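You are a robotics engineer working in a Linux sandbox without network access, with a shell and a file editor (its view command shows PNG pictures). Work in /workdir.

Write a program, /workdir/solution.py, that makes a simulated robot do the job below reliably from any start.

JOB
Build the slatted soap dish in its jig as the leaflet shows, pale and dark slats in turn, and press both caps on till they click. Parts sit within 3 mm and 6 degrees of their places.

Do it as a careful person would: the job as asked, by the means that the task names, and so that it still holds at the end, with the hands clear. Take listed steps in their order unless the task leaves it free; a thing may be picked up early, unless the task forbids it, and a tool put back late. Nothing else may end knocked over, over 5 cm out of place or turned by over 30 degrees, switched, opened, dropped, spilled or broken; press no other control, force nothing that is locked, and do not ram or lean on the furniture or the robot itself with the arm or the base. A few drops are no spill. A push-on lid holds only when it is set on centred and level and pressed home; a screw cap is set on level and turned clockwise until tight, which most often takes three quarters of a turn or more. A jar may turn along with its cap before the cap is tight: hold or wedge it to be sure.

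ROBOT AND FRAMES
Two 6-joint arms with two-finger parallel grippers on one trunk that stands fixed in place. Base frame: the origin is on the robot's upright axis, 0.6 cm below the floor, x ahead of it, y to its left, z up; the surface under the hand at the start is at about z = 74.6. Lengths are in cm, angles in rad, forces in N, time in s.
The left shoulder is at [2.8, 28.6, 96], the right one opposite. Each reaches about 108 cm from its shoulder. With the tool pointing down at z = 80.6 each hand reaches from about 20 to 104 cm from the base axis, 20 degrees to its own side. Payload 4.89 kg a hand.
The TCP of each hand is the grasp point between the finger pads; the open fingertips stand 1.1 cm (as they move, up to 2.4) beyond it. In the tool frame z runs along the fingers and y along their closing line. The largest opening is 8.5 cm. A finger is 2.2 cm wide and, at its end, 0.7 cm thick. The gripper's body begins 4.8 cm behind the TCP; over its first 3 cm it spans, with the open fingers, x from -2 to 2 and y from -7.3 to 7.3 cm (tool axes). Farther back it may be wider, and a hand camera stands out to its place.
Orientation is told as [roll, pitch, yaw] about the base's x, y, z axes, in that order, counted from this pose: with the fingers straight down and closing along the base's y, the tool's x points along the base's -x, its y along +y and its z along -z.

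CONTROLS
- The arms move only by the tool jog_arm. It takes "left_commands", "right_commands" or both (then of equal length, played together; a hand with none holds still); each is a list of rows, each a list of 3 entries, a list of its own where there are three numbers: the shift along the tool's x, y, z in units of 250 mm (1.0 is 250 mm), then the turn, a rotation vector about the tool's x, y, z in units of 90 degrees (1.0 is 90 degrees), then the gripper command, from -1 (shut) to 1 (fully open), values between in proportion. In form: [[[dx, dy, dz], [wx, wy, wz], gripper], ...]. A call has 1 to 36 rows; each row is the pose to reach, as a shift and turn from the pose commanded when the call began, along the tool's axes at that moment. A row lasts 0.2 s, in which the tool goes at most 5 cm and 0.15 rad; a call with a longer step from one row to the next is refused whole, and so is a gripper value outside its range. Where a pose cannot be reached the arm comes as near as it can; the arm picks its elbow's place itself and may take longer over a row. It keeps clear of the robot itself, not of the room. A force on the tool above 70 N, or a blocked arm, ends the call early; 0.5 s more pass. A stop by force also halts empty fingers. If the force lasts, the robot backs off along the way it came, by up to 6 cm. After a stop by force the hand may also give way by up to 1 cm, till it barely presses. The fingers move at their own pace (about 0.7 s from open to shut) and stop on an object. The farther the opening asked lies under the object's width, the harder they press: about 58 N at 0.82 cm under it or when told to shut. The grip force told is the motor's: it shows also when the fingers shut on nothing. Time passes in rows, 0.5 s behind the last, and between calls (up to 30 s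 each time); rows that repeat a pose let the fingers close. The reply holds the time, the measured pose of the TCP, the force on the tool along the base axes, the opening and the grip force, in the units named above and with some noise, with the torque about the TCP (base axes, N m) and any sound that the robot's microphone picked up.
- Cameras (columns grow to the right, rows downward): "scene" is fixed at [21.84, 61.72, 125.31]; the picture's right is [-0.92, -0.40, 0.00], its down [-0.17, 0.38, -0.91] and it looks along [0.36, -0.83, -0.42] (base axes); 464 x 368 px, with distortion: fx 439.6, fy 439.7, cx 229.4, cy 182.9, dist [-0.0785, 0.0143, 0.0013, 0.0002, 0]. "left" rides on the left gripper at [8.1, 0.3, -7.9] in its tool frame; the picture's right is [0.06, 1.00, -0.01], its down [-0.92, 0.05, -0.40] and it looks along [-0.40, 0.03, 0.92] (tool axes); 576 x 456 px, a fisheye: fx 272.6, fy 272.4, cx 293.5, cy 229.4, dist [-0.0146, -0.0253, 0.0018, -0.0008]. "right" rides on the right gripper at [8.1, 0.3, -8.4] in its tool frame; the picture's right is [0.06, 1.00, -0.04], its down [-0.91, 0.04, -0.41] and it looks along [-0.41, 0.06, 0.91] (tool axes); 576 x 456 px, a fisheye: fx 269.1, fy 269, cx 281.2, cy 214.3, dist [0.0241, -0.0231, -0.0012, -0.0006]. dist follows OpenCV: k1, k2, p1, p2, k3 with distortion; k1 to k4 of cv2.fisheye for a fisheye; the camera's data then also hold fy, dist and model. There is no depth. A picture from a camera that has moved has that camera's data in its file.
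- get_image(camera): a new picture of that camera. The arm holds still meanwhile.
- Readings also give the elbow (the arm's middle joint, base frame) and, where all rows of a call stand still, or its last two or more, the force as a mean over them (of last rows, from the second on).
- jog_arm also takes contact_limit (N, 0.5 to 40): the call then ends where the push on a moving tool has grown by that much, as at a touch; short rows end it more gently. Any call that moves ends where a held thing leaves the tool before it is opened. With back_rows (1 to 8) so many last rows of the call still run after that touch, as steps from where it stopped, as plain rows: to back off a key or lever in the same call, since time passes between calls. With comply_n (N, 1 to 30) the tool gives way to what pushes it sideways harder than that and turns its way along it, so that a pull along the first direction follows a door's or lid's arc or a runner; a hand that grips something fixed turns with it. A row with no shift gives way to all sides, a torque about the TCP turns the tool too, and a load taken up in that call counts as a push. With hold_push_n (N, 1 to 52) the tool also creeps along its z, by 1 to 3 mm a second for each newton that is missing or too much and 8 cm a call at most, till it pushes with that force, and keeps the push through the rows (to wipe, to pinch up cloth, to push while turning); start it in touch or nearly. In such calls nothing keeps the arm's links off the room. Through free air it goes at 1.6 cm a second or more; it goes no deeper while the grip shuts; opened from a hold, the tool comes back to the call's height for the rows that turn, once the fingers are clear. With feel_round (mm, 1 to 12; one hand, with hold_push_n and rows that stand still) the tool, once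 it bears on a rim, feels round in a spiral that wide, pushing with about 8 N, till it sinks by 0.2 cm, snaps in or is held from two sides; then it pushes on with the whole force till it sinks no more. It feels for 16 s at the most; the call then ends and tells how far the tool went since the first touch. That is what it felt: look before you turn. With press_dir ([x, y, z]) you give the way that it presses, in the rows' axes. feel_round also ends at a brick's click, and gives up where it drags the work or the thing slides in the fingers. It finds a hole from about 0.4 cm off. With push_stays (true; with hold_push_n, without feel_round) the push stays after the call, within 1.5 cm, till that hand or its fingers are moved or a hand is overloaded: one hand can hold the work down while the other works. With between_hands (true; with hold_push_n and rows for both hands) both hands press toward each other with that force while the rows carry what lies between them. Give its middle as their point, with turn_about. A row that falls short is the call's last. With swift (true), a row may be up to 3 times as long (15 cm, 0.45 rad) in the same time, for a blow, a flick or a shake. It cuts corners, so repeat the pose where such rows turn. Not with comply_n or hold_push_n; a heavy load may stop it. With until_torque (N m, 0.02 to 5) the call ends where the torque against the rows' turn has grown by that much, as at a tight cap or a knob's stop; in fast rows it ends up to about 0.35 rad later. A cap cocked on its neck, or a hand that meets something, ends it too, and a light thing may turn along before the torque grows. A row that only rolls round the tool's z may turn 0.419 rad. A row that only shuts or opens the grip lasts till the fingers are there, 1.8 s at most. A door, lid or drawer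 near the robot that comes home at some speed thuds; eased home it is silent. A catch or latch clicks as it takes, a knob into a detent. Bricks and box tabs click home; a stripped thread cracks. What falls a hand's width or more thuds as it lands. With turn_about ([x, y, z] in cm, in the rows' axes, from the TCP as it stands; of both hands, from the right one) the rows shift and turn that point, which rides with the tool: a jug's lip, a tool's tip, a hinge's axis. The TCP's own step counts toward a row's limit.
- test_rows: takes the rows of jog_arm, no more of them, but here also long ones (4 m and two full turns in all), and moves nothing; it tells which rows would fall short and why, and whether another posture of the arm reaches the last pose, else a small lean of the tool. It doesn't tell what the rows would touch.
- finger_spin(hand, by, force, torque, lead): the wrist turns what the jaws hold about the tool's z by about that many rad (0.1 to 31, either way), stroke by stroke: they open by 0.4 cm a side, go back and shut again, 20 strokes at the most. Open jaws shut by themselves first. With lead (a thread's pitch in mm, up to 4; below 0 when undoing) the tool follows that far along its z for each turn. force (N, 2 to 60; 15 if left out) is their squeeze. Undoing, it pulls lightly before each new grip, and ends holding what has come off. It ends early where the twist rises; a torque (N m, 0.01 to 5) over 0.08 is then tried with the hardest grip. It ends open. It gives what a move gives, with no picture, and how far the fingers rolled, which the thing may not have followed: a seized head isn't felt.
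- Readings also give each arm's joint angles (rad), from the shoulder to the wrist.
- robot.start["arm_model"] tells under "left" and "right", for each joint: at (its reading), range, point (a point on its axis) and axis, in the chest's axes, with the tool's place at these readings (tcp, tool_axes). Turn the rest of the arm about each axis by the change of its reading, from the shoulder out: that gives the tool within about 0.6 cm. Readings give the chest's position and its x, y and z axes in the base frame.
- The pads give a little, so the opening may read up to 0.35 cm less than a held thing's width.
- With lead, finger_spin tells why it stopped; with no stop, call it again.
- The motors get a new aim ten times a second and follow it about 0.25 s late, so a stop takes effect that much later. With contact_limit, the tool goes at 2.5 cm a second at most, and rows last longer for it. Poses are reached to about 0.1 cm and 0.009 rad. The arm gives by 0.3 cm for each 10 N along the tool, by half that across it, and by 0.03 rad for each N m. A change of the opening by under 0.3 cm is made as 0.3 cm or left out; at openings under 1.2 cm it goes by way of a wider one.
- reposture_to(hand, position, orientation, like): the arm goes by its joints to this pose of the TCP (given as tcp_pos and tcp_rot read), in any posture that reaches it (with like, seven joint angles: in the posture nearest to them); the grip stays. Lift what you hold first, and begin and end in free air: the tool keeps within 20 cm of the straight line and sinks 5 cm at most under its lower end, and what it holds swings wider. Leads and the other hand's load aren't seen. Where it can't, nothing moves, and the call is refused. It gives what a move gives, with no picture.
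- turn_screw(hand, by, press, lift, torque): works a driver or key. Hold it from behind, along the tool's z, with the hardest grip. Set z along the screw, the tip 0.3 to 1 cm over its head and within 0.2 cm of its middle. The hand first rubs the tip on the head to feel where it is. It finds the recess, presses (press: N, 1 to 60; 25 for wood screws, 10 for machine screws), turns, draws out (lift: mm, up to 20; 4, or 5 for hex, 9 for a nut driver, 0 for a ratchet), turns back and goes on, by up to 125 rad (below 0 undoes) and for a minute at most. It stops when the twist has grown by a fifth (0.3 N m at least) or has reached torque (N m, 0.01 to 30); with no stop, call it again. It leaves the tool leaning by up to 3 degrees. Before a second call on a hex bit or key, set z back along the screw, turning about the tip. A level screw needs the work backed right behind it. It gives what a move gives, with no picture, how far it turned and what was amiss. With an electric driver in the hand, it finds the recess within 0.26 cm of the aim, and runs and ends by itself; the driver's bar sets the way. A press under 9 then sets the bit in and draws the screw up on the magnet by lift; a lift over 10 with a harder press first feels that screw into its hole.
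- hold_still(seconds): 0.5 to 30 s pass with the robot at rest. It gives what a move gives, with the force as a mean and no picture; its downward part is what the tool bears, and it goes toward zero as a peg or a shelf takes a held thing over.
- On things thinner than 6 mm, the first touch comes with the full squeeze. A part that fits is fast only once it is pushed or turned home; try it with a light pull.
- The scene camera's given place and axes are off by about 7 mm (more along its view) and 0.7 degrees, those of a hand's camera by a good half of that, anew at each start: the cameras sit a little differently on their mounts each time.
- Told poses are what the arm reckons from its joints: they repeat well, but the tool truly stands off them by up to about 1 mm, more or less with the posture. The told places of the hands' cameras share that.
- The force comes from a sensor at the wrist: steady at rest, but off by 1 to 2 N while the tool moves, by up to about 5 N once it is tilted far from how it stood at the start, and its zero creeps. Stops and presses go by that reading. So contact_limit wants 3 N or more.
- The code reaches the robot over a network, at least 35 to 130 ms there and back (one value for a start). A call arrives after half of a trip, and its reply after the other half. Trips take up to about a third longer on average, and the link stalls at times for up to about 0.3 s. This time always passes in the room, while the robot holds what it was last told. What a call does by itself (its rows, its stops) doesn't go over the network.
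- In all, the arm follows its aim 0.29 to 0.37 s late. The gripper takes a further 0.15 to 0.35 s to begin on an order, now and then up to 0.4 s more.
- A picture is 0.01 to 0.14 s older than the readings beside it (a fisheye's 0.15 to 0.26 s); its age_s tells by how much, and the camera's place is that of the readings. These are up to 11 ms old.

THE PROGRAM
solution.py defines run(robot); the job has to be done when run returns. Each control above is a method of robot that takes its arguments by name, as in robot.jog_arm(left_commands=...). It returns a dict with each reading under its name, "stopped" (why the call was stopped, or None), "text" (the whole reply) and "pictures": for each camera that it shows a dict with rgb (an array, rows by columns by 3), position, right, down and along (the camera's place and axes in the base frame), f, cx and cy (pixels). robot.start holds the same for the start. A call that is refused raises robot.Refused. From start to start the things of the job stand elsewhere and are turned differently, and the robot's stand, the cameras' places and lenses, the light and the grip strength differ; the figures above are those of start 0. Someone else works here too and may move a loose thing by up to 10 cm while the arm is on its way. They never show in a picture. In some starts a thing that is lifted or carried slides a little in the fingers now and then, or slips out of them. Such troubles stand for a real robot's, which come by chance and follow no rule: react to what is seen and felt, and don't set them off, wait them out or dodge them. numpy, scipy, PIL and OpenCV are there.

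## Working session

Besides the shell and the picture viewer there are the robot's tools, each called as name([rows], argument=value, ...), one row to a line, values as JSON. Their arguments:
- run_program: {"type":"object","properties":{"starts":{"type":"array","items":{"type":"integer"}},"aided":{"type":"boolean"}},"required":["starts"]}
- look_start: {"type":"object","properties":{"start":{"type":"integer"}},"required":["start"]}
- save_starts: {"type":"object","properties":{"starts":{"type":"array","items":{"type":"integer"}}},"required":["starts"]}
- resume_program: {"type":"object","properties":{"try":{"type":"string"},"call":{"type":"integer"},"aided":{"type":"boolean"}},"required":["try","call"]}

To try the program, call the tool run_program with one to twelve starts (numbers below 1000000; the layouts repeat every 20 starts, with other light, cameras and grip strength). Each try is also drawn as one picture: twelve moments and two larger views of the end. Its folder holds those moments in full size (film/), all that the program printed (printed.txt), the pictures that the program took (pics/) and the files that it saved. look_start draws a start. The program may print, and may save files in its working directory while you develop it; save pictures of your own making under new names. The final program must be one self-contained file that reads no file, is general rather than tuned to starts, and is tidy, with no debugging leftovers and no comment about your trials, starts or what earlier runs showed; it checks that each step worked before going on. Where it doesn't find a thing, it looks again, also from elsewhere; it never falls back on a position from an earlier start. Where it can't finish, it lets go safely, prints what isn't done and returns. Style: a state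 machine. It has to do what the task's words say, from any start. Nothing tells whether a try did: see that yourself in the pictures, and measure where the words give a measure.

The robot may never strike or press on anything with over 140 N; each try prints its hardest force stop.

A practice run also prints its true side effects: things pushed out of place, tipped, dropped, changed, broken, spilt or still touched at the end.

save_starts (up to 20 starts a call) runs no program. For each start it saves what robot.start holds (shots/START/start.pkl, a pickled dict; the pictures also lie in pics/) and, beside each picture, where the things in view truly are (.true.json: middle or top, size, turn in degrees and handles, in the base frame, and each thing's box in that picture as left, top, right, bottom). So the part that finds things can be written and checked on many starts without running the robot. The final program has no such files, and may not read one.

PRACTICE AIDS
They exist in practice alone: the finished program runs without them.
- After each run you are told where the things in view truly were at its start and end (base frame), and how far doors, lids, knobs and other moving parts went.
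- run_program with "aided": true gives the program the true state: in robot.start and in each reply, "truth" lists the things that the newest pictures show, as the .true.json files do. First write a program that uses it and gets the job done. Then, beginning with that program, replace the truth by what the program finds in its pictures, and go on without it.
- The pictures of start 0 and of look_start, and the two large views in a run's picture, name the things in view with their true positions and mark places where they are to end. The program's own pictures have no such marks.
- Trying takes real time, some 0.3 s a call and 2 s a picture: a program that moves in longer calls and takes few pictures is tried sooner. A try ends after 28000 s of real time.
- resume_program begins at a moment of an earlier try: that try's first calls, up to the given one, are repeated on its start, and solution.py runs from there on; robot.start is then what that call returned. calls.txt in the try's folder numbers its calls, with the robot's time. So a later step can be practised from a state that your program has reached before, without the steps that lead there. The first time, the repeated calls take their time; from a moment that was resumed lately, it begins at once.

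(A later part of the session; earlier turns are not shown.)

View /workdir/v/a.png

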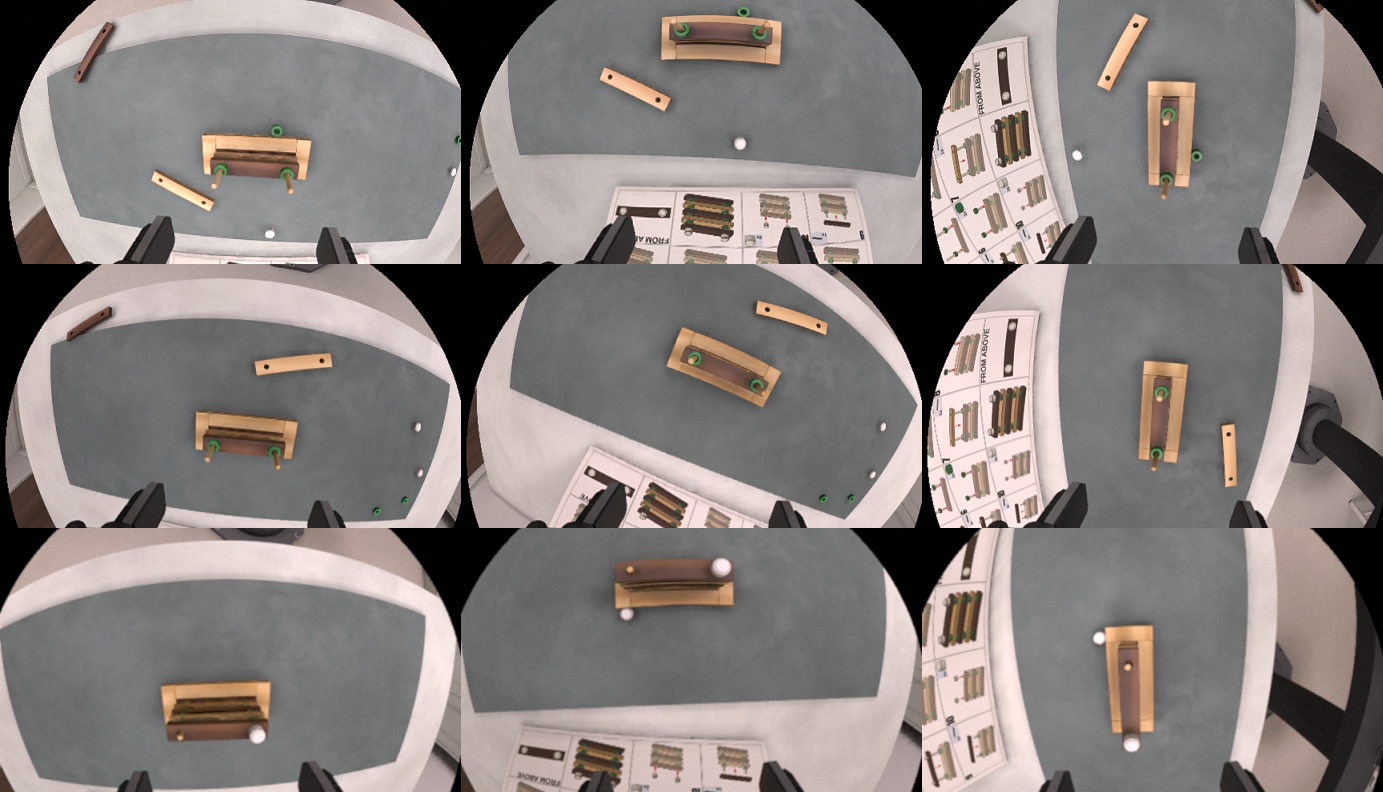

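```bash
cd /workdir; cat src/a_shapes.py src/b_vision.py
```

```text
"""Builds the slatted soap dish in its jig, as a state machine.

The right hand builds.  It finds the jig, calibrates its camera on it and then,
for each step of the leaflet, finds a part, takes it, measures it between the
fingers, threads it on the dowels and looks whether it sits.  A part that lies
awkwardly is first laid on a free spot of the board, by the left hand if the
right one cannot reach it.  Lengths are in cm, angles in rad, forces in N.
"""
import copy
import functools
import itertools
from dataclasses import dataclass, replace
from enum import Enum, auto

import cv2
import numpy as np
from scipy.spatial.transform import Rotation

# ---------------------------------------------------------------- the kit

BEAD, PALE, DARK, CAP = "bead", "pale slat", "dark slat", "cap"
SLATS = (PALE, DARK)

# Nominal sizes.  The kit's own scale is measured on the jig.
SIZE = {BEAD: (1.6, 1.6, 0.9), PALE: (11.0, 2.0, 1.0), DARK: (11.0, 2.0, 1.0),
        CAP: (1.6, 1.6, 1.35)}
BOARD_SIZE = (34.0, 84.0, 0.9)
JIG_SIZE = (6.0, 15.0, 1.25)
BASE_TOP = 1.6          # top of the dowelled slat over the board
DOWEL_TOP = 10.1
DOWEL_OFFSET = 4.0
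DOWEL_RADIUS = 0.3
SLAT_HOLE, BEAD_HOLE = 0.375, 0.44
CAP_FLAT, CAP_BEVEL = 0.6, 0.2
LEAFLET_LEAN = 0.6

# The leaflet: each step's part and its dowel (0 for both).
LEAFLET = [(BEAD, 1), (BEAD, -1), (PALE, 0), (BEAD, 1), (BEAD, -1), (DARK, 0)] * 2
LEAFLET += [(CAP, 1), (CAP, -1)]

# ---------------------------------------------------------------- geometry

UP = np.array([0.0, 0.0, 1.0])
WIDE_OPEN = 8.5


def turn(vector):
    return cv2.Rodrigues(np.asarray(vector, float))[0]


def turn_z(angle):
    return turn([0.0, 0.0, angle])


def unit(vector):
    return vector / (np.linalg.norm(vector, axis=-1, keepdims=True) + 1e-12)


def wrap(angle):
    return (angle + np.pi) % (2 * np.pi) - np.pi


def apart(a, b):
    """The distance of two points as seen from above."""
    return float(np.hypot(a[0] - b[0], a[1] - b[1]))


def bearing(vector):
    return float(np.arctan2(vector[1], vector[0]))


@dataclass(eq=False)
class Body:
    """A box, or a cylinder about its z axis; half holds half its sizes."""
    kind: str
    pos: np.ndarray
    rot: np.ndarray
    half: np.ndarray

    @property
    def is_round(self):
        return self.kind in (BEAD, CAP, "dowel")

    @property
    def tilt(self):
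        return float(np.arccos(np.clip(self.rot[2, 2], -1, 1)))

    def local(self, points):
        return (points - self.pos) @ self.rot

    def world(self, points):
        return self.pos + np.asarray(points) @ self.rot.T

    def corners(self):
        return self.world(np.array(list(itertools.product((-1, 1), repeat=3))) * self.half)

    def extent(self, direction):
        """How far the body reaches from its middle along a direction."""
        along = np.abs(direction @ self.rot)
        if self.is_round:
            return float(self.half[0] * np.hypot(*along[:2]) + self.half[2] * along[2])
        return float(along @ self.half)

    def distance(self, points):
        """The signed distance of points from the surface."""
        q = np.abs(self.local(points))
        if self.is_round:
            q = np.stack([np.hypot(q[..., 0], q[..., 1]), q[..., 2]], -1) - self.half[1:]
        else:
            q = q - self.half
        return np.linalg.norm(np.maximum(q, 0), axis=-1) + np.minimum(q.max(-1), 0)


def alike(a, b):
    """Whether two sightings may be of one part that has not moved."""
    parallel = a.is_round or abs(np.sin(bearing(a.rot[:, 0]) - bearing(b.rot[:, 0]))) < 0.12
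    return a.kind == b.kind and apart(a.pos, b.pos) < 0.6 and parallel


def fingertip(opening):
    """How far the fingertips stand beyond the TCP."""
    return 2.4 - 1.3 * (opening / WIDE_OPEN) ** 3


def gripper_boxes(opening):
    """Boxes about the hand, each as its least and greatest corner in the tool frame."""
    gap, tip = opening / 2, fingertip(opening)
    finger = [((-1.1, gap, tip - 0.65), (1.1, gap + 0.72, tip)),
              ((-1.1, gap, tip - 3.6), (1.1, gap + 1.3, tip - 0.65)),
              ((-1.4, gap, tip - 5.2), (1.4, gap + 3.4, tip - 3.6)),
              ((-1.7, 0.0, -4.3), (1.7, min(gap + 4.3, 7.3), -2.8)),
              ((-2.0, 0.0, -5.6), (2.0, 5.8 + 0.3 * gap, -4.3)),
              ((-2.0, 0.0, -10.2), (2.0, 6.9, -5.6))]
    mirrored = [((low[0], -high[1], low[2]), (high[0], -low[1], high[2])) for low, high in finger]
    wrist, camera = ((-3.8, -3.8, -24), (3.8, 3.8, -10.2)), ((3.8, -2, -13), (10.3, 2, -7.5))
    return np.array([*itertools.chain(*zip(finger, mirrored)), wrist, camera])


class Jig:
    """The jig and its board.  The origin lies on the board under the jig's middle,
    with x away from the robot and y along the dowels' line."""

    def __init__(self, pos, yaw, scale, shifts=(0, 0, 0, 0)):
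        self.pos, self.yaw, self.scale = np.array(pos, float), yaw, scale
        self.rot = turn_z(yaw)
        self.shifts = np.array(shifts, float)   # the dowels' play: x and y of each

    def local(self, points):
        return (points - self.pos) @ self.rot

    def world(self, points):
        return self.pos + np.asarray(points, float) @ self.rot.T

    def height(self, level):
        return self.pos[2] + level * self.scale

    def block(self, kind, size, foot, y=0.0):
        middle = np.array([0.0, y, foot + size[2] / 2]) * self.scale
        return Body(kind, self.world(middle), self.rot, np.array(size) * self.scale / 2)

    def board(self):
        return self.block("board", BOARD_SIZE, -BOARD_SIZE[2])

    def frame(self):
        return self.block("jig", JIG_SIZE, 0.0)

    def stack(self, level):
        return self.block("stack", (SIZE[DARK][1], SIZE[DARK][0], level), 0.0)

    def dowel(self, side, foot=0.0):
        size = (2 * DOWEL_RADIUS, 2 * DOWEL_RADIUS, DOWEL_TOP - foot)
        body = self.block("dowel", size, foot, side * DOWEL_OFFSET)
        body.pos = body.pos + self.rot[:, :2] @ (self.shifts[:2] if side > 0 else self.shifts[2:])
        return body

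    def leaflet(self):
        """A slab that holds the leaflet wherever it leans behind the board."""
        rot = self.rot @ turn([0.0, LEAFLET_LEAN, 0.0])
        foot = self.world([BOARD_SIZE[0] * self.scale / 2 + 1.8, 0.0, -BOARD_SIZE[2]])
        return Body("leaflet", foot + rot @ [5.0, 0.0, 17.0], rot, np.array([5.0, 33.0, 17.0]))

    def ground(self, pos):
        """The height of the jig, the board or the table under a point."""
        for body in (self.frame(), self.board()):
            if np.all(np.abs(body.local(pos)[:2]) < body.half[:2] + 0.1):
                return body.pos[2] + body.half[2]
        return self.height(-BOARD_SIZE[2])

    def part(self, kind, pos, rot):
        return Body(kind, np.array(pos, float), rot, np.array(SIZE[kind]) * self.scale / 2)

    def laid(self, kind, pos, yaw):
        """A part that lies flat on the ground under a point."""
        z = self.ground(pos) + SIZE[kind][2] * self.scale / 2
        return self.part(kind, [pos[0], pos[1], z], turn_z(yaw))
# ---------------------------------------------------------------- pictures

ANY = np.zeros(3)                       # edge cues: the colour that ends at an edge
WOOD = np.array([1.0, 0.0, -1.0])
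BRIGHT_WOOD = np.array([1.0, 0.0, -0.4])
CONTRAST = np.array([[0.33, 0.34, 0.33], [1.0, -1.0, 0.0], [0.5, 0.5, -1.0]])


class View:
    """A hand camera's picture, in neutral colours, with its fisheye geometry."""

    def __init__(self, picture, tcp, tool, opening):
        rgb = np.asarray(picture["rgb"], np.float32)
        rows, columns = rgb.shape[:2]
        middle = np.log(rgb[:rows * 5 // 9:3, columns // 5:-columns // 5:3] + 4).reshape(-1, 3)
        self.rgb = rgb / np.exp(np.median(middle - middle[:, 1:2], axis=0))
        self.grey = float(np.exp(np.median(middle[:, 1])))
        self.eye = np.array(picture["position"], float)
        u, _, v = np.linalg.svd(np.column_stack([picture[k] for k in ("right", "down", "along")]))
        self.axes = u @ v
        self.focal = np.array([picture["f"], picture.get("fy", picture["f"])])
        self.centre = np.array([picture["cx"], picture["cy"]])
        self.lens = np.append(np.asarray(picture["dist"], float)[::-1], 1.0)
        self.tcp, self.tool = tcp, tool
        self.hidden = np.zeros((rows, columns), np.uint8)
        for box in gripper_boxes(opening)[:4]:
            corners = np.array(list(itertools.product(*(box + [[-0.7], [0.7]]).T)))
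            pixels = self.project(tcp + corners @ tool.T).astype(np.int32)
            cv2.fillConvexPoly(self.hidden, cv2.convexHull(pixels), 1)
        self.hidden[int(self.project(tcp + tool @ [2.0, 0.0, fingertip(opening) - 3.6])[1]):] = 1

    def corrected(self, mount):
        """This view from a camera that is shifted and turned in its own axes."""
        view = copy.copy(self)
        view.eye = self.eye + self.axes @ mount[:3]
        view.axes = self.axes @ turn(mount[3:])
        return view

    def without(self, bodies, margin=0.25):
        """This view with the pixels left out that some bodies cover."""
        view = copy.copy(self)
        view.hidden = self.hidden.copy()
        for body in bodies:
            pixels = self.project(replace(body, half=body.half + margin).corners())
            cv2.fillConvexPoly(view.hidden, cv2.convexHull(pixels.astype(np.int32)), 1)
        return view

    def project(self, points):
        q = (points - self.eye) @ self.axes
        radius = np.hypot(q[..., 0], q[..., 1]) + 1e-9
        angle = np.minimum(np.arctan2(radius, q[..., 2]), 1.3)
        bent = angle * np.polyval(self.lens, angle ** 2)
        return self.centre + self.focal * q[..., :2] * (bent / radius)[..., None]

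    def shows(self, pixels, by_fingers=False):
        """Which pixels lie in the picture and, unless by_fingers, clear of the gripper."""
        inner = np.clip(pixels, 3, np.array(self.hidden.shape[::-1]) - 4)
        in_circle = np.linalg.norm((pixels - self.centre) / self.focal, axis=-1) < 0.97
        hidden = self.hidden[inner[..., 1].astype(int), inner[..., 0].astype(int)] > by_fingers
        return in_circle & np.all(inner == pixels, axis=-1) & ~hidden

    def sample(self, pixels):
        grid = np.asarray(pixels, np.float32).reshape(len(pixels), -1, 2)
        colours = cv2.remap(self.rgb, grid, None, cv2.INTER_LINEAR, borderMode=cv2.BORDER_REPLICATE)
        return colours.reshape(pixels.shape[:-1] + (3,))

    def colours(self, points):
        return self.sample(self.project(points))

    def onto(self, points, z):
        """Where the lines of sight through points meet a height."""
        rays = points - self.eye
        return self.eye + rays * ((z - self.eye[2]) / np.minimum(rays[..., 2:], -0.5))


def greenness(rgb):
    return np.log((rgb[..., 1] + 6) / (np.maximum(rgb[..., 0], rgb[..., 2]) + 6))


def woodiness(rgb):
    red, green, blue = np.moveaxis(np.log(rgb + 6), -1, 0)
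    return np.minimum(red - blue, 2.2 * (red - green))


# ---------------------------------------------------------------- fitting shapes to edges
# An outline is a list of edges, each (points, tangents, which are visible, cue).


def rim(radius, middle, count=24):
    angles = np.arange(count) * 2 * np.pi / count
    spokes = np.column_stack([np.cos(angles), np.sin(angles), np.zeros(count)])
    return middle + radius * spokes, spokes[:, [1, 0, 2]] * [-1, 1, 0], spokes


def line(start, end, count):
    start, end = np.array(start, float), np.array(end, float)
    shares = (np.arange(count)[:, None] + 1) / (count + 1)
    return start + shares * (end - start), np.tile(unit(end - start), (count, 1))


def rectangle(half, count, cue):
    """The edges of a box's upper face, with count points on each longer side."""
    corners = np.array([[1, -1, 1], [1, 1, 1], [-1, 1, 1], [-1, -1, 1], [1, -1, 1]]) * half
    counts = np.round(count * half[[1, 0, 1, 0]] / half[:2].max()).astype(int)
    return [(*line(corners[k], corners[k + 1], counts[k]), True, cue) for k in range(4)]


def flanks(radius, low, high, eye, count, cue):
    """The two lines along which a cylinder's side turns away from the eye."""
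    away = np.hypot(eye[0], eye[1])
    edges = []
    for side in (1, -1):
        angle = bearing(eye) + side * np.arccos(min(radius / away, 1.0))
        foot = radius * np.array([np.cos(angle), np.sin(angle), 0.0])
        ends = [foot + low * UP, foot + high * UP][::side]
        edges.append((*line(*ends, count), away > 0.25 * abs(eye[2]), cue))
    return edges


def round_outline(part, eye):
    radius, height = part.half[0], part.half[2]
    scale = 2 * radius / SIZE[part.kind][0]
    edges = flanks(radius, -height, height, eye, 2, ANY)
    for end in (1, -1):
        face_seen = end * eye[2] > height
        bevelled = part.kind == CAP and end > 0
        level = height - CAP_BEVEL * scale if bevelled else end * height
        points, tangents, spokes = rim(radius, level * UP)
        facing = spokes @ eye - radius
        if bevelled:
            seen = facing + 0.5 * max(eye[2], 0) > 0
        else:
            seen = face_seen | (facing > 0)
        edges.append((points, tangents, seen, ANY))
        inner = (CAP_FLAT if bevelled else BEAD_HOLE) * scale
        edges.append((*rim(inner, end * height * UP)[:2], end * unit(eye)[2] > 0.3, ANY))
    return edges


def slat_outline(part):
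    if part.tilt > 1.2:     # on its edge, the narrow face is uppermost
        onto_edge = turn([-np.pi / 2 * np.sign(part.rot[2, 1]), 0, 0]).T
        return [(points @ onto_edge, tangents @ onto_edge, seen, cue)
                for points, tangents, seen, cue in rectangle(part.half[[0, 2, 1]], 33, ANY)]
    scale = 2 * part.half[0] / SIZE[part.kind][0]
    holes = [rim(SLAT_HOLE * scale, np.array([side * DOWEL_OFFSET * scale, 0, part.half[2]]), 14)
< truncated lines 354-421 >
...2 + 0.15 * reach
        for softness in (4, 2, 1, 1):
            weight = clarity / (noise ** 2 + (left / softness) ** 2) / 2
            step = np.linalg.solve(slope.T * weight @ slope + np.eye(len(x)),
                                   slope.T * weight @ miss - x / spread)
            left = miss - slope @ step
        x = x + step * spread
        support = float(np.mean(clarity / (1 + (left / 0.8) ** 4)))
    return x, support


def fit_jig(views, jig, known=False):
    """Fits the jig and the camera's true seat on its mount to views that are not corrected."""
    def jig_at(x):
        return Jig(jig.pos + x[6:9], jig.yaw + x[9], jig.scale + x[10], jig.shifts + x[11:])

    def model(x, view):
        trial = jig_at(x)
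        bodies = [trial.frame(), trial.dowel(1, 6.0), trial.dowel(-1, 6.0)]
        return trace(bodies, view.corrected(x[:6]))

    freedom = np.array([1.5, 1.5, 1.5, 0.1, 0.05] + [0.05] * 4) * (0.01 if known else 1.0)
    x, support = fit_edges(views, model, [0.4] * 3 + [0.007] * 3 + list(freedom),
                           (14, 10, 6, 3, 2, 1.5, 1.5))
    return jig_at(x), x[:6], support


def track_jig(view, jig, level):
    """The jig with its dowels where a view shows them now, or None.  The board slides easily."""
    def slid(x):
        return Jig(jig.pos + [*x[:2], 0.0], jig.yaw + x[2], jig.scale)

    def leant(x):
        return Jig(jig.pos, jig.yaw, jig.scale, x)

    def dowels(x, _):
        return trace([leant(x).dowel(side, np.clip(level + 0.2, 7.5, 9.4)) for side in (1, -1)], view)

    x, frame_support = fit_edges([view.without([jig.stack(level)])], lambda x, v: trace([slid(x).frame()], v),
                                 (0.5, 0.5, 0.03), (10, 6, 3, 2, 1.5))
    jig = slid(x)
    x, dowel_support = fit_edges([view], dowels, [0.08] * 4, (4, 3, 2, 1.5))
    return leant(x) if frame_support > 0.5 and dowel_support > 0.3 else None


def fit_part(views, guess, shift, swing):
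    """The pose near a guess at which a part best fits the views, and its support."""
    def part_at(x):
        return replace(guess, pos=guess.pos + x[:3], rot=guess.rot @ turn([*x[3:], 0.0][:3]))

    spread = list(shift) + [swing] * (2 if guess.is_round else 3)
    reaches = (3, 2, 1.5, 1.5) if guess.is_round else (7, 5, 3, 2, 1.5)
    x, support = fit_edges(views, lambda x, view: trace([part_at(x)], view), spread, reaches)
    return part_at(x), support


def measure_held(view, expected):
    """Where the part in the fingers is, or None if it is not seen to lie square in them."""
    def fitted(down):
        def part_at(x):
            return replace(expected, pos=expected.pos + view.tool @ (x[:3] + down * UP),
                           rot=turn(view.tool @ x[3:]) @ expected.rot)

        spread = [0.3, 0.08, 0.005 if expected.is_round else 0.2, 0.01, 0.05, 0.015]
        x, support = fit_edges([view], lambda x, _: trace([part_at(x)], view, True), spread,
                               (6, 4, 3, 2, 1.5))
        x[4] *= abs(x[4]) > (0.1 if expected.is_round else 0.025)
        return part_at(x), support

    part, support = max(map(fitted, (0.0, 0.3, 0.6, 0.9, -0.3)), key=lambda fit: fit[1])
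    if support < 0.42:
        return None
    if part.is_round:
        # Its distance hardly shows; where it seems nearer to the camera's side, it has slid down.
        ray = (part.pos - view.eye) @ view.tool
        shift = (part.pos - expected.pos) @ view.tool
        part.pos = part.pos + view.tool @ ray * max(-shift[2] / ray[2], (0.08 - shift[0]) / ray[0])
    return part


def shows_part(view, place):
    """Whether a view shows a part in its place on the stack."""
    if place.kind != BEAD:
        return fit_part([view], place, (0.1, 0.1, 0.05), 0.02)[1] > 0.3
    facing = bearing(place.local(view.eye))
    side = [turn_z(facing + angle) @ [0.9 * place.half[0], 0.0, z]
            for angle in np.linspace(-0.8, 0.8, 7) for z in (0.1, 0.25, 0.4)]
    return np.median(greenness(view.colours(place.world(side)))) > 0.08


# ---------------------------------------------------------------- spotting things


class Plan:
    """A view as seen from straight above, on a level plane."""

    def __init__(self, view, middle, radius, pitch):
        self.view, self.pitch = view, pitch
        steps = np.arange(-radius, radius, pitch)
        self.points = middle + np.stack(np.broadcast_arrays(steps[:, None], steps, 0.0), -1)
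        pixels = view.project(self.points)
        self.rgb = view.sample(pixels)
        self.seen = view.shows(pixels).astype(np.uint8)

    def cells(self, points):
        corner = self.points[0, 0]
        return (self.view.onto(points, corner[2]) - corner)[..., :2] / self.pitch

    def hide(self, body, margin):
        grown = replace(body, half=body.half + margin)
        hull = cv2.convexHull(np.round(self.cells(grown.corners())[:, ::-1]).astype(np.int32))
        cv2.fillConvexPoly(self.seen, hull, 0)

    def shows(self, points):
        cells = np.round(self.cells(points)).astype(int)
        inside = np.all((cells >= 0) & (cells < len(self.seen)))
        return bool(inside and self.seen[cells[..., 0], cells[..., 1]].all())

    def patch(self, radius, yaw=0.0):
        """How far the cells of a kernel lie along and across a direction."""
        steps = np.arange(-round(radius / self.pitch), round(radius / self.pitch) + 1) * self.pitch
        x, y = steps[:, None], steps
        return np.abs(x * np.cos(yaw) + y * np.sin(yaw)), np.abs(y * np.cos(yaw) - x * np.sin(yaw))

    def peak(self, score):
        """The best score, and the middle of the cells about it that come near it."""
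        cell = np.unravel_index(score.argmax(), score.shape)
        window = tuple(slice(max(k - 6, 0), k + 7) for k in cell)
        weight = np.maximum(score[window] - 0.85 * score[cell], 0) + 1e-9
        return float(score[cell]), np.average(self.points[window], (0, 1), np.dstack([weight] * 3))

    def near(self, pos, radius):
        return np.linalg.norm(self.points - pos, axis=-1) < radius


def mean_over(image, kernel, minus=None):
    weights = kernel / kernel.sum() - (0 if minus is None else minus / minus.sum())
    return cv2.filter2D(image.astype(np.float32), -1, weights.astype(np.float32),
                        borderType=cv2.BORDER_CONSTANT)


def ramp(values, low, high):
    return np.clip((values - low) / (high - low), 0, 1)


def spot_jig(view, z):
    """The jig, seen as a wooden slab with a dark inlay and its top at a height, or None."""
    plan = Plan(view, np.array([view.eye[0] + 15, view.eye[1], z]), 45, 0.25)
    wood = ramp(woodiness(plan.rgb), 0.2, 0.32) * plan.seen
    light = plan.rgb[..., 1] / view.grey
    best, found = 0.55, None
    for yaw in np.radians(np.arange(-90, 90, 3)):
        x, y = plan.patch(10, yaw)
        edge = np.maximum(x - JIG_SIZE[0] / 2, y - JIG_SIZE[1] / 2) + 0.15
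        score = mean_over(wood, edge < 0, (edge > 0) & (edge < 1))
        score -= 0.1 * (mean_over(light, (edge < -0.3) & (edge > -1.5), edge < -2.1) < 0.12)
        if score.max() > best:
            best, pos = plan.peak(score)
            found = Jig(pos - JIG_SIZE[2] * UP, yaw, 0.97)
    return found


def spot_beads(plan):
    distance = np.hypot(*plan.patch(1))
    score = mean_over(ramp(greenness(plan.rgb), 0.1, 0.22) * plan.seen, distance < 0.85)
    while score.max() > 0.33:
        pos = plan.peak(score)[1]
        score[plan.near(pos, 1.45)] = 0
        yield BEAD, pos, 0.0


def spot_caps(plan, board_grey):
    """Round white spots that are brighter than all that lies about them."""
    white = np.log(cv2.GaussianBlur(plan.rgb.min(-1), (0, 0), 0.17 / plan.pitch) + 4)
    distance = np.hypot(*plan.patch(1.8))
    around = cv2.dilate(white, (np.abs(distance - 1.55) < 0.6 * plan.pitch).astype(np.uint8))
    score = (white - around) * plan.seen * (white > np.log(1.4 * board_grey))
    score *= woodiness(plan.rgb) < 0.22
    while score.max() > 0.06:
        pos = plan.peak(score)[1]
        score[plan.near(pos, 1.5)] = 0
        yield CAP, pos, 0.0


def wood_kind(colours, board_grey):
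    """Pale wood is both lighter and yellower than dark wood."""
    red, green, blue = np.log(np.percentile(colours, 65, axis=0) + 6)
    yellow = (green - blue) / max(red - blue, 0.1)
    return PALE if green - np.log(board_grey + 6) + 2.5 * yellow > 1.15 else DARK


def spot_slats(plan, board_grey, scale):
    wood = np.where(plan.seen, ramp(woodiness(plan.rgb), 0.17, 0.28), 0.25)
    half_length = SIZE[PALE][0] * scale / 2
    yaws, scores = np.radians(np.arange(-90, 90, 4)), []
    for yaw in yaws:
        x, y = plan.patch(7, yaw)
        bar = (x < half_length) & (y < 0.8)
        border = (x < half_length + 0.8) & (y < 1.9) & ((x > half_length + 0.1) | (y > 1.3))
        scores.append(0.4 * mean_over(wood, bar) + 0.6 * mean_over(wood, bar, border))
    scores = np.array(scores)
    for _ in range(30):
        k = scores.max((1, 2)).argmax()
        score, pos = plan.peak(scores[k])
        if score < 0.5:
            return
        scores[:, plan.near(pos, 1.5)] = 0
        x, y = np.moveaxis(np.abs((plan.points - pos) @ turn_z(yaws[k]))[..., :2], -1, 0)
        bar = (x < half_length) & (y < 0.7)
        if np.mean(wood[bar] > 0.5) > 0.5:
            yield wood_kind(plan.rgb[bar & (wood > 0.5)], board_grey), pos, yaws[k]
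            taken = (x < half_length + 0.8) & (y < 1.4)
            wood[taken] = scores[:, taken] = 0


def board_grey(view, jig):
    """How bright the bare board is in a view."""
    steps = itertools.product(np.arange(-14, 15, 1.5), np.arange(-37, 38, 1.5), [0.0])
    pixels = view.project(jig.world(list(steps)))
    pixels = pixels[view.shows(pixels)]
    return float(np.median(view.sample(pixels)[:, 1])) if len(pixels) > 20 else view.grey


def spot_parts(view, jig, tower, middle, radius=20):
    """The loose parts about a point, taken to lie flat, and the plan that shows them."""
    plan = Plan(view, np.array([*middle[:2], jig.pos[2] + 0.7]), radius, 0.15)
    plan.seen[jig.local(plan.points)[..., 0] > jig.board().half[0] + 2] = 0     # the leaflet's pictures
    for body in tower:
        plan.hide(body, 0.15)
    grey = board_grey(view, jig)
    found = [*spot_beads(plan), *spot_caps(plan, grey)]
    plan.hide(jig.frame(), 0.2)
    found += spot_slats(plan, grey, jig.scale)
    parts = []
    for kind, pos, yaw in found:
        seen_at = SIZE[kind][2] * (0.9 if kind == CAP else 0.6)
        part = jig.laid(kind, view.onto(pos, jig.ground(pos) + seen_at), yaw)
        whole = np.abs(part.corners() - middle)[:, :2].max() < radius - 1
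        if whole and view.shows(view.project(part.corners())).all():
            parts.append(part)
    return parts, plan


# ---------------------------------------------------------------- measuring a loose part


def top_point(views, part, heights):
    """The point on the last view's line of sight to a part at which two views agree best."""
    steps = [np.linspace(-half - 0.6, half + 0.6, 25) for half in part.half[:2]]
    patch = np.array(list(itertools.product(*steps, [0.0]))) @ part.rot.T

    def tint(rgb):
        if part.kind == CAP:
            return ramp(rgb.min(-1) / rgb.min(-1).max(), 0.6, 0.9)
        return ramp(greenness(rgb), 0.05, 0.22) if part.kind == BEAD else ramp(woodiness(rgb), 0.1, 0.25)

    def mismatch(point):
        first, second = (tint(view.colours(point + patch)) for view in views)
        return -np.minimum(first, second).sum() / (np.maximum(first, second).sum() + 1)

    return min((views[-1].onto(part.pos, z) for z in heights), key=mismatch)


def misfit(plan, part):
    """How much of a plan is left unexplained by a bead or cap that is lit from above."""
    def solid(points):
        x, y, z = np.moveaxis(part.local(points), -1, 0)
        bore = BEAD_HOLE - np.hypot(x, y)
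        if part.kind == CAP:
            bevel = (np.hypot(x, y) + z + CAP_BEVEL - part.half[1:].sum()) * 0.7
            bore = np.maximum(np.minimum(bore, 0.2 - z), bevel)
        return np.maximum(part.distance(points), bore)

    rays = unit(plan.points - plan.view.eye)
    points = plan.points - 1.6 * rays
    for _ in range(20):
        points = points + np.minimum(solid(points), 0.5)[..., None] * rays
    hit = solid(points) < 0.02
    light = np.clip((solid(points + 0.03 * UP) - solid(points)) / 0.03, 0, 1)
    shapes = [cv2.GaussianBlur(np.float32(shape), (0, 0), 1.0) for shape in (hit, hit * light)]
    terms = np.stack([np.ones(hit.shape), *shapes], -1).reshape(-1, 3)
    colours = plan.rgb.reshape(-1, 3) @ CONTRAST.T / plan.view.grey
    return np.abs(colours - terms @ np.linalg.lstsq(terms, colours, rcond=None)[0]).mean()


def measure_round(views, spotted, top, jig):
    """Tries a bead or cap upright, on its side and upside down."""
    on_side = turn([0.0, np.pi / 2, 0.0])
    headings = np.radians(np.arange(0, 360 if spotted.kind == CAP else 180, 30))
    rots = [np.eye(3), *(turn_z(heading) @ on_side for heading in headings)]
    rots += [on_side @ on_side] * (spotted.kind == CAP)
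    plans, fits = [Plan(view, top, 1.5, 0.08) for view in views], []
    for rot in rots:
        guess = replace(spotted, rot=rot)
        foot = top[2] - 2 * guess.extent(UP)
        grounded = abs(foot - jig.ground(top)) < 0.9
        z = (jig.ground(top) if grounded else foot) + guess.extent(UP)
        guess.pos = np.array([top[0], top[1], z])
        part, support = fit_part(views, guess, (0.3, 0.3, 0.05 if grounded else 0.3), 0.1)
        if abs(rot[2, 2]) > 0.5:
            part.rot = rot
        doubt = 1.0 if rot is rots[0] else 1.1
        fits.append((doubt * sum(misfit(plan, part) for plan in plans), part, support))
    _, part, support = min(fits, key=lambda fit: fit[0])
    return part if support > 0.3 else None


def measure_slat(views, spotted, top):
    """Tries a slat flat, leaning and on its edge."""
    raised = replace(spotted, pos=top - spotted.half[2] * UP)
    leans = [(0, 0), (0, 0.15), (0, -0.15), (0.3, 0), (-0.3, 0), (np.pi / 2, 0)]
    guesses = [spotted] + [replace(raised, rot=raised.rot @ turn([*lean, 0])) for lean in leans]
    guesses[-1].pos = top - spotted.half[1] * UP
    best, best_support = None, 0.5
    for guess in guesses:
        part, support = fit_part(views, guess, (0.4, 0.4, 0.4), 0.15)
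        if support > best_support:
            best, best_support = part, support + 0.03
        if best_support > 0.88:
            break
    if best and best.tilt < 0.08:
        best.rot = turn_z(bearing(best.rot[:, 0])) @ turn([0, -np.arcsin(best.rot[2, 0]), 0])
    return best


def measure_part(views, spotted, jig, level):
    """The pose of a spotted part from two views, or None if they do not bear it out."""
    highest = level if apart(spotted.pos, jig.pos) < 10 else 1.0
    top = top_point(views, spotted, jig.height(np.arange(-0.4, highest + 2, 0.15)))
    if spotted.is_round:
        return measure_round(views, spotted, top, jig)
    return measure_slat(views, spotted, top)
```

```bash
cd /workdir; sed -n 150,232p src/b_vision.py; cat src/c_motion.py
```

```text
def dowel_outline(dowel, eye):
    radius, top = dowel.half[0], dowel.half[2]
    end = rim(0.75 * radius, (top - 0.03) * UP)
    return flanks(radius, -top, top - 0.15, eye, int(7 * top), WOOD) + [(*end[:2], True, BRIGHT_WOOD)]


def outline(body, eye):
    if body.kind == "jig":
        return rectangle(body.half, 30, BRIGHT_WOOD)
    if body.kind == "dowel":
        return dowel_outline(body, eye)
    return round_outline(body, eye) if body.is_round else slat_outline(body)


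def trace(bodies, view, by_fingers=False):
    """The bodies' outlines in a view: pixels, outward normals, visibility and cues."""
    points, ahead, seen, cues = [], [], [], []
    for body in bodies:
        for edge, tangents, visible, cue in outline(body, body.local(view.eye)):
            points.append(body.world(edge))
            ahead.append(body.world(edge + 0.02 * tangents))
            seen.append(np.broadcast_to(visible, len(edge)))
            cues.append(np.broadcast_to(cue, edge.shape))
    pixels = view.project(np.vstack(points))
    normals = unit(view.project(np.vstack(ahead)) - pixels)[:, ::-1] * [-1, 1]
    return pixels, normals, np.concatenate(seen) & view.shows(pixels, by_fingers), np.vstack(cues)


def find_edges(view, pixels, normals, cues, reach):
    """For each pixel, the offset along its normal to the likeliest edge, and its clarity."""
    offsets = np.arange(-reach - 1.5, reach + 1.6, 0.5)
    across = pixels[:, None] + offsets[:, None] * normals[:, None]
    along = (normals[:, ::-1] * [1, -1])[:, None]
    profile = sum(view.sample(across + k * along) for k in (-1, 0, 1)) / 3
    fall = (profile[:, :-4] + profile[:, 1:-3] - profile[:, 3:-1] - profile[:, 4:]) / view.grey
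    strength = np.where(cues.any(1)[:, None], np.einsum("nkc,nc->nk", fall, cues),
                        np.linalg.norm(fall @ CONTRAST.T, axis=-1))
    before, here, after = strength[:, :-2], strength[:, 1:-1], strength[:, 2:]
    offsets = offsets[3:-3]
    merit = here * (here >= before) * (here > after) / (1 + (offsets / reach) ** 2)
    best = np.arange(len(pixels)), merit.argmax(1)
    bend = np.minimum(before[best] + after[best] - 2 * here[best], -1e-6)
    between = np.clip(0.25 * (before[best] - after[best]) / bend, -0.25, 0.25)
    return offsets[best[1]] + between, np.clip((merit[best] - 0.05) / 0.15, 0, 1)


def fit_edges(views, model, spread, reaches):
    """Finds the deviations x, each within about its spread, at which model(x, view) lies on
    the views' edges.  Returns them and the share of the outline that lies on an edge."""
    spread = np.array(spread, float)
    x, support = np.zeros(len(spread)), 0.0
    for reach in reaches:
        slopes, misses, weights = [], [], []
        for view in views:
            pixels, normals, seen, cues = model(x, view)
            moved = [model(x + step, view)[0] - pixels for step in 1e-3 * np.diag(spread)]
            slopes.append(np.einsum("knc,nc->nk", np.array(moved), normals)[seen] / 1e-3)
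            miss, clarity = find_edges(view, pixels, normals, cues, reach)
            misses.append(miss[seen])
            weights.append(clarity[seen])
        slope, miss, clarity = np.vstack(slopes), np.concatenate(misses), np.concatenate(weights)
        if len(miss) < 10:
            return x, 0.0
        left, noise = miss, 0.2 + 0.15 * reach
        for softness in (4, 2, 1, 1):
            weight = clarity / (noise ** 2 + (left / softness) ** 2) / 2
            step = np.linalg.solve(slope.T * weight @ slope + np.eye(len(x)),
                                   slope.T * weight @ miss - x / spread)
            left = miss - slope @ step
        x = x + step * spread
        support = float(np.mean(clarity / (1 + (left / 0.8) ** 4)))
    return x, support


def fit_jig(views, jig, known=False):
    """Fits the jig and the camera's true seat on its mount to views that are not corrected."""
    def jig_at(x):
        return Jig(jig.pos + x[6:9], jig.yaw + x[9], jig.scale + x[10], jig.shifts + x[11:])

    def model(x, view):
        trial = jig_at(x)
        bodies = [trial.frame(), trial.dowel(1, 6.0), trial.dowel(-1, 6.0)]


# ---------------------------------------------------------------- the hands

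DOWN = np.diag([-1.0, 1.0, -1.0])       # the tool's axes with the fingers straight down
CAMERA = np.array([8.1, 0.0, -8.0])     # about where a hand's camera sits
PARKED = {"left": (40.0, 47.0, 105.0), "right": (42.0, -49.0, 105.0)}


class Setback(Exception):
    """A step did not go as planned."""


@dataclass(frozen=True, eq=False)
class Pose:
    """A pose of the tool: fingers down, leant about x and y, then turned by yaw."""
    pos: np.ndarray
    yaw: float = 0.0
    lean: tuple = (0.0, 0.0)

    @classmethod
    def of(cls, pos, rot, near_yaw):
        up = (rot @ DOWN)[2]
        lean = unit(np.cross(up, UP)) * np.arccos(np.clip(up[2], -1, 1))
        yaw = bearing((rot @ DOWN @ turn(-lean))[:, 0])
        return cls(pos, near_yaw + wrap(yaw - near_yaw), tuple(lean[:2]))

    @property
    def rot(self):
        return turn_z(self.yaw) @ turn([*self.lean, 0.0]) @ DOWN

    def shifted(self, by):
        return replace(self, pos=self.pos + by)

    def at(self, z):
        return self.shifted((z - self.pos[2]) * UP)

    def carried(self, held):
        """Where a body is that is given in the tool's frame."""
        return replace(held, pos=self.pos + self.rot @ held.pos, rot=self.rot @ held.rot)

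    def holding(self, body):
        """A body in the tool's frame."""
        return replace(body, pos=(body.pos - self.pos) @ self.rot, rot=self.rot.T @ body.rot)

    def path_to(self, goal, step):
        start, end = (np.array([*pose.pos, pose.yaw, *pose.lean]) for pose in (self, goal))
        change = end - start
        swing = abs(change[3]) + np.linalg.norm(change[4:])
        count = int(max(np.linalg.norm(change[:3]) / step, swing / 0.14)) + 1
        return [Pose(q[:3], q[3], tuple(q[4:])) for q in np.linspace(start, end, count + 1)[1:]]


class Hand:
    """An arm with its gripper and camera.  aim is the commanded pose, pose the measured one."""

    def __init__(self, robot, name):
        self.robot, self.name = robot, name
        self.mount = None
        self.clicked = False
        self.grip = WIDE_OPEN
        self.aim = Pose(np.zeros(3))
        self.read(robot.start)
        self.aim = self.pose

        model = robot.start["arm_model"][name]
        point, axis = np.array(model["point"]), np.array(model["axis"])
        self.shoulder = point[0] + robot.start["chest position"]
        self.offset = (point[6] - point[0]) @ axis[1]
        self.span = np.linalg.norm(np.cross(np.diff(point[2:5], axis=0), axis[1]), axis=1).sum()
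        self.wrist_link = abs((point[6] - point[5]) @ axis[5])
        self.tool_length = abs((model["tcp"] - point[5]) @ axis[6])

    def reaches(self, pose):
        fingers = pose.rot[:, 2]
        wrist = pose.pos - self.tool_length * fingers - self.shoulder
        out = np.hypot(wrist[0], wrist[1])
        if out < 30:
            return False
        pan = bearing(wrist) - np.arcsin(self.offset / out)
        sideways = turn_z(pan)[:, 1]
        forearm_end = wrist - self.offset * sideways - self.wrist_link * unit(np.cross(fingers, sideways))
        return np.linalg.norm(forearm_end) < 0.985 * self.span and abs(pose.yaw - pan) < 2.75

    def read(self, reply):
        rot = Rotation.from_euler("xyz", reply[f"{self.name}_tcp_rot"]).as_matrix() @ DOWN
        self.pose = Pose.of(np.array(reply[f"{self.name}_tcp_pos"], float), rot, self.aim.yaw)
        self.opening = reply[f"{self.name}_opening"]
        self.push = reply[f"{self.name}_wrist_force"][2]
        self.clicked |= any(sound in str(reply.get("heard")) for sound in ("snap", "click"))

    def jog(self, poses, **options):
        """Plays poses as the rows of one call.  Returns why it was stopped, or None."""
        axes = self.aim.rot
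        rows = [[((pose.pos - self.aim.pos) @ axes / 25).tolist(),
                 (Rotation.from_matrix(axes.T @ pose.rot).as_rotvec() * 2 / np.pi).tolist(),
                 float(2 * self.grip / WIDE_OPEN - 1)] for pose in poses]
        reply = self.robot.jog_arm(**{f"{self.name}_commands": rows}, **options)
        self.read(reply)
        self.aim = poses[-1]
        if np.abs(self.pose.rot - self.aim.rot).max() > 0.025:
            self.aim = self.pose
        elif reply["stopped"] or "hold_push_n" in options:
            self.aim = replace(self.aim, pos=self.pose.pos)
        return reply["stopped"]

    def move(self, *poses, step=4.5):
        """Goes through poses in free air and comes to rest at the last."""
        for _ in range(3):
            rows = []
            for start, goal in zip((self.aim, *poses), poses):
                rows += [*start.path_to(goal, step), goal]
            rows.append(poses[-1])
            for first in range(0, len(rows), 20):
                stopped = self.jog(rows[first:first + 20])
                if stopped:
                    raise Setback(stopped)
            if np.linalg.norm(self.pose.pos - poses[-1].pos) < 0.5 and self.aim is poses[-1]:
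                return
            self.aim, poses = self.pose, poses[-1:]
        raise Setback(f"the {self.name} hand does not get to its pose")

    def align(self, pose):
        """A short move that also takes up what the tool stands off its aim."""
        self.aim = replace(self.aim, pos=self.pose.pos)
        self.move(pose, step=1.5)

    def lower(self, z, step, limit=4):
        """Goes straight down to a height.  Returns whether it touched something before."""
        return bool(self.jog(self.aim.path_to(self.aim.at(z), step), contact_limit=limit))

    def set_fingers(self, opening):
        self.grip = opening
        self.jog([self.aim] * 3)

    def picture(self):
        picture = self.robot.get_image(camera=self.name)["pictures"][self.name]
        return View(picture, self.pose.pos, self.pose.rot, self.opening)

    def look(self):
        return self.picture().corrected(self.mount)
```

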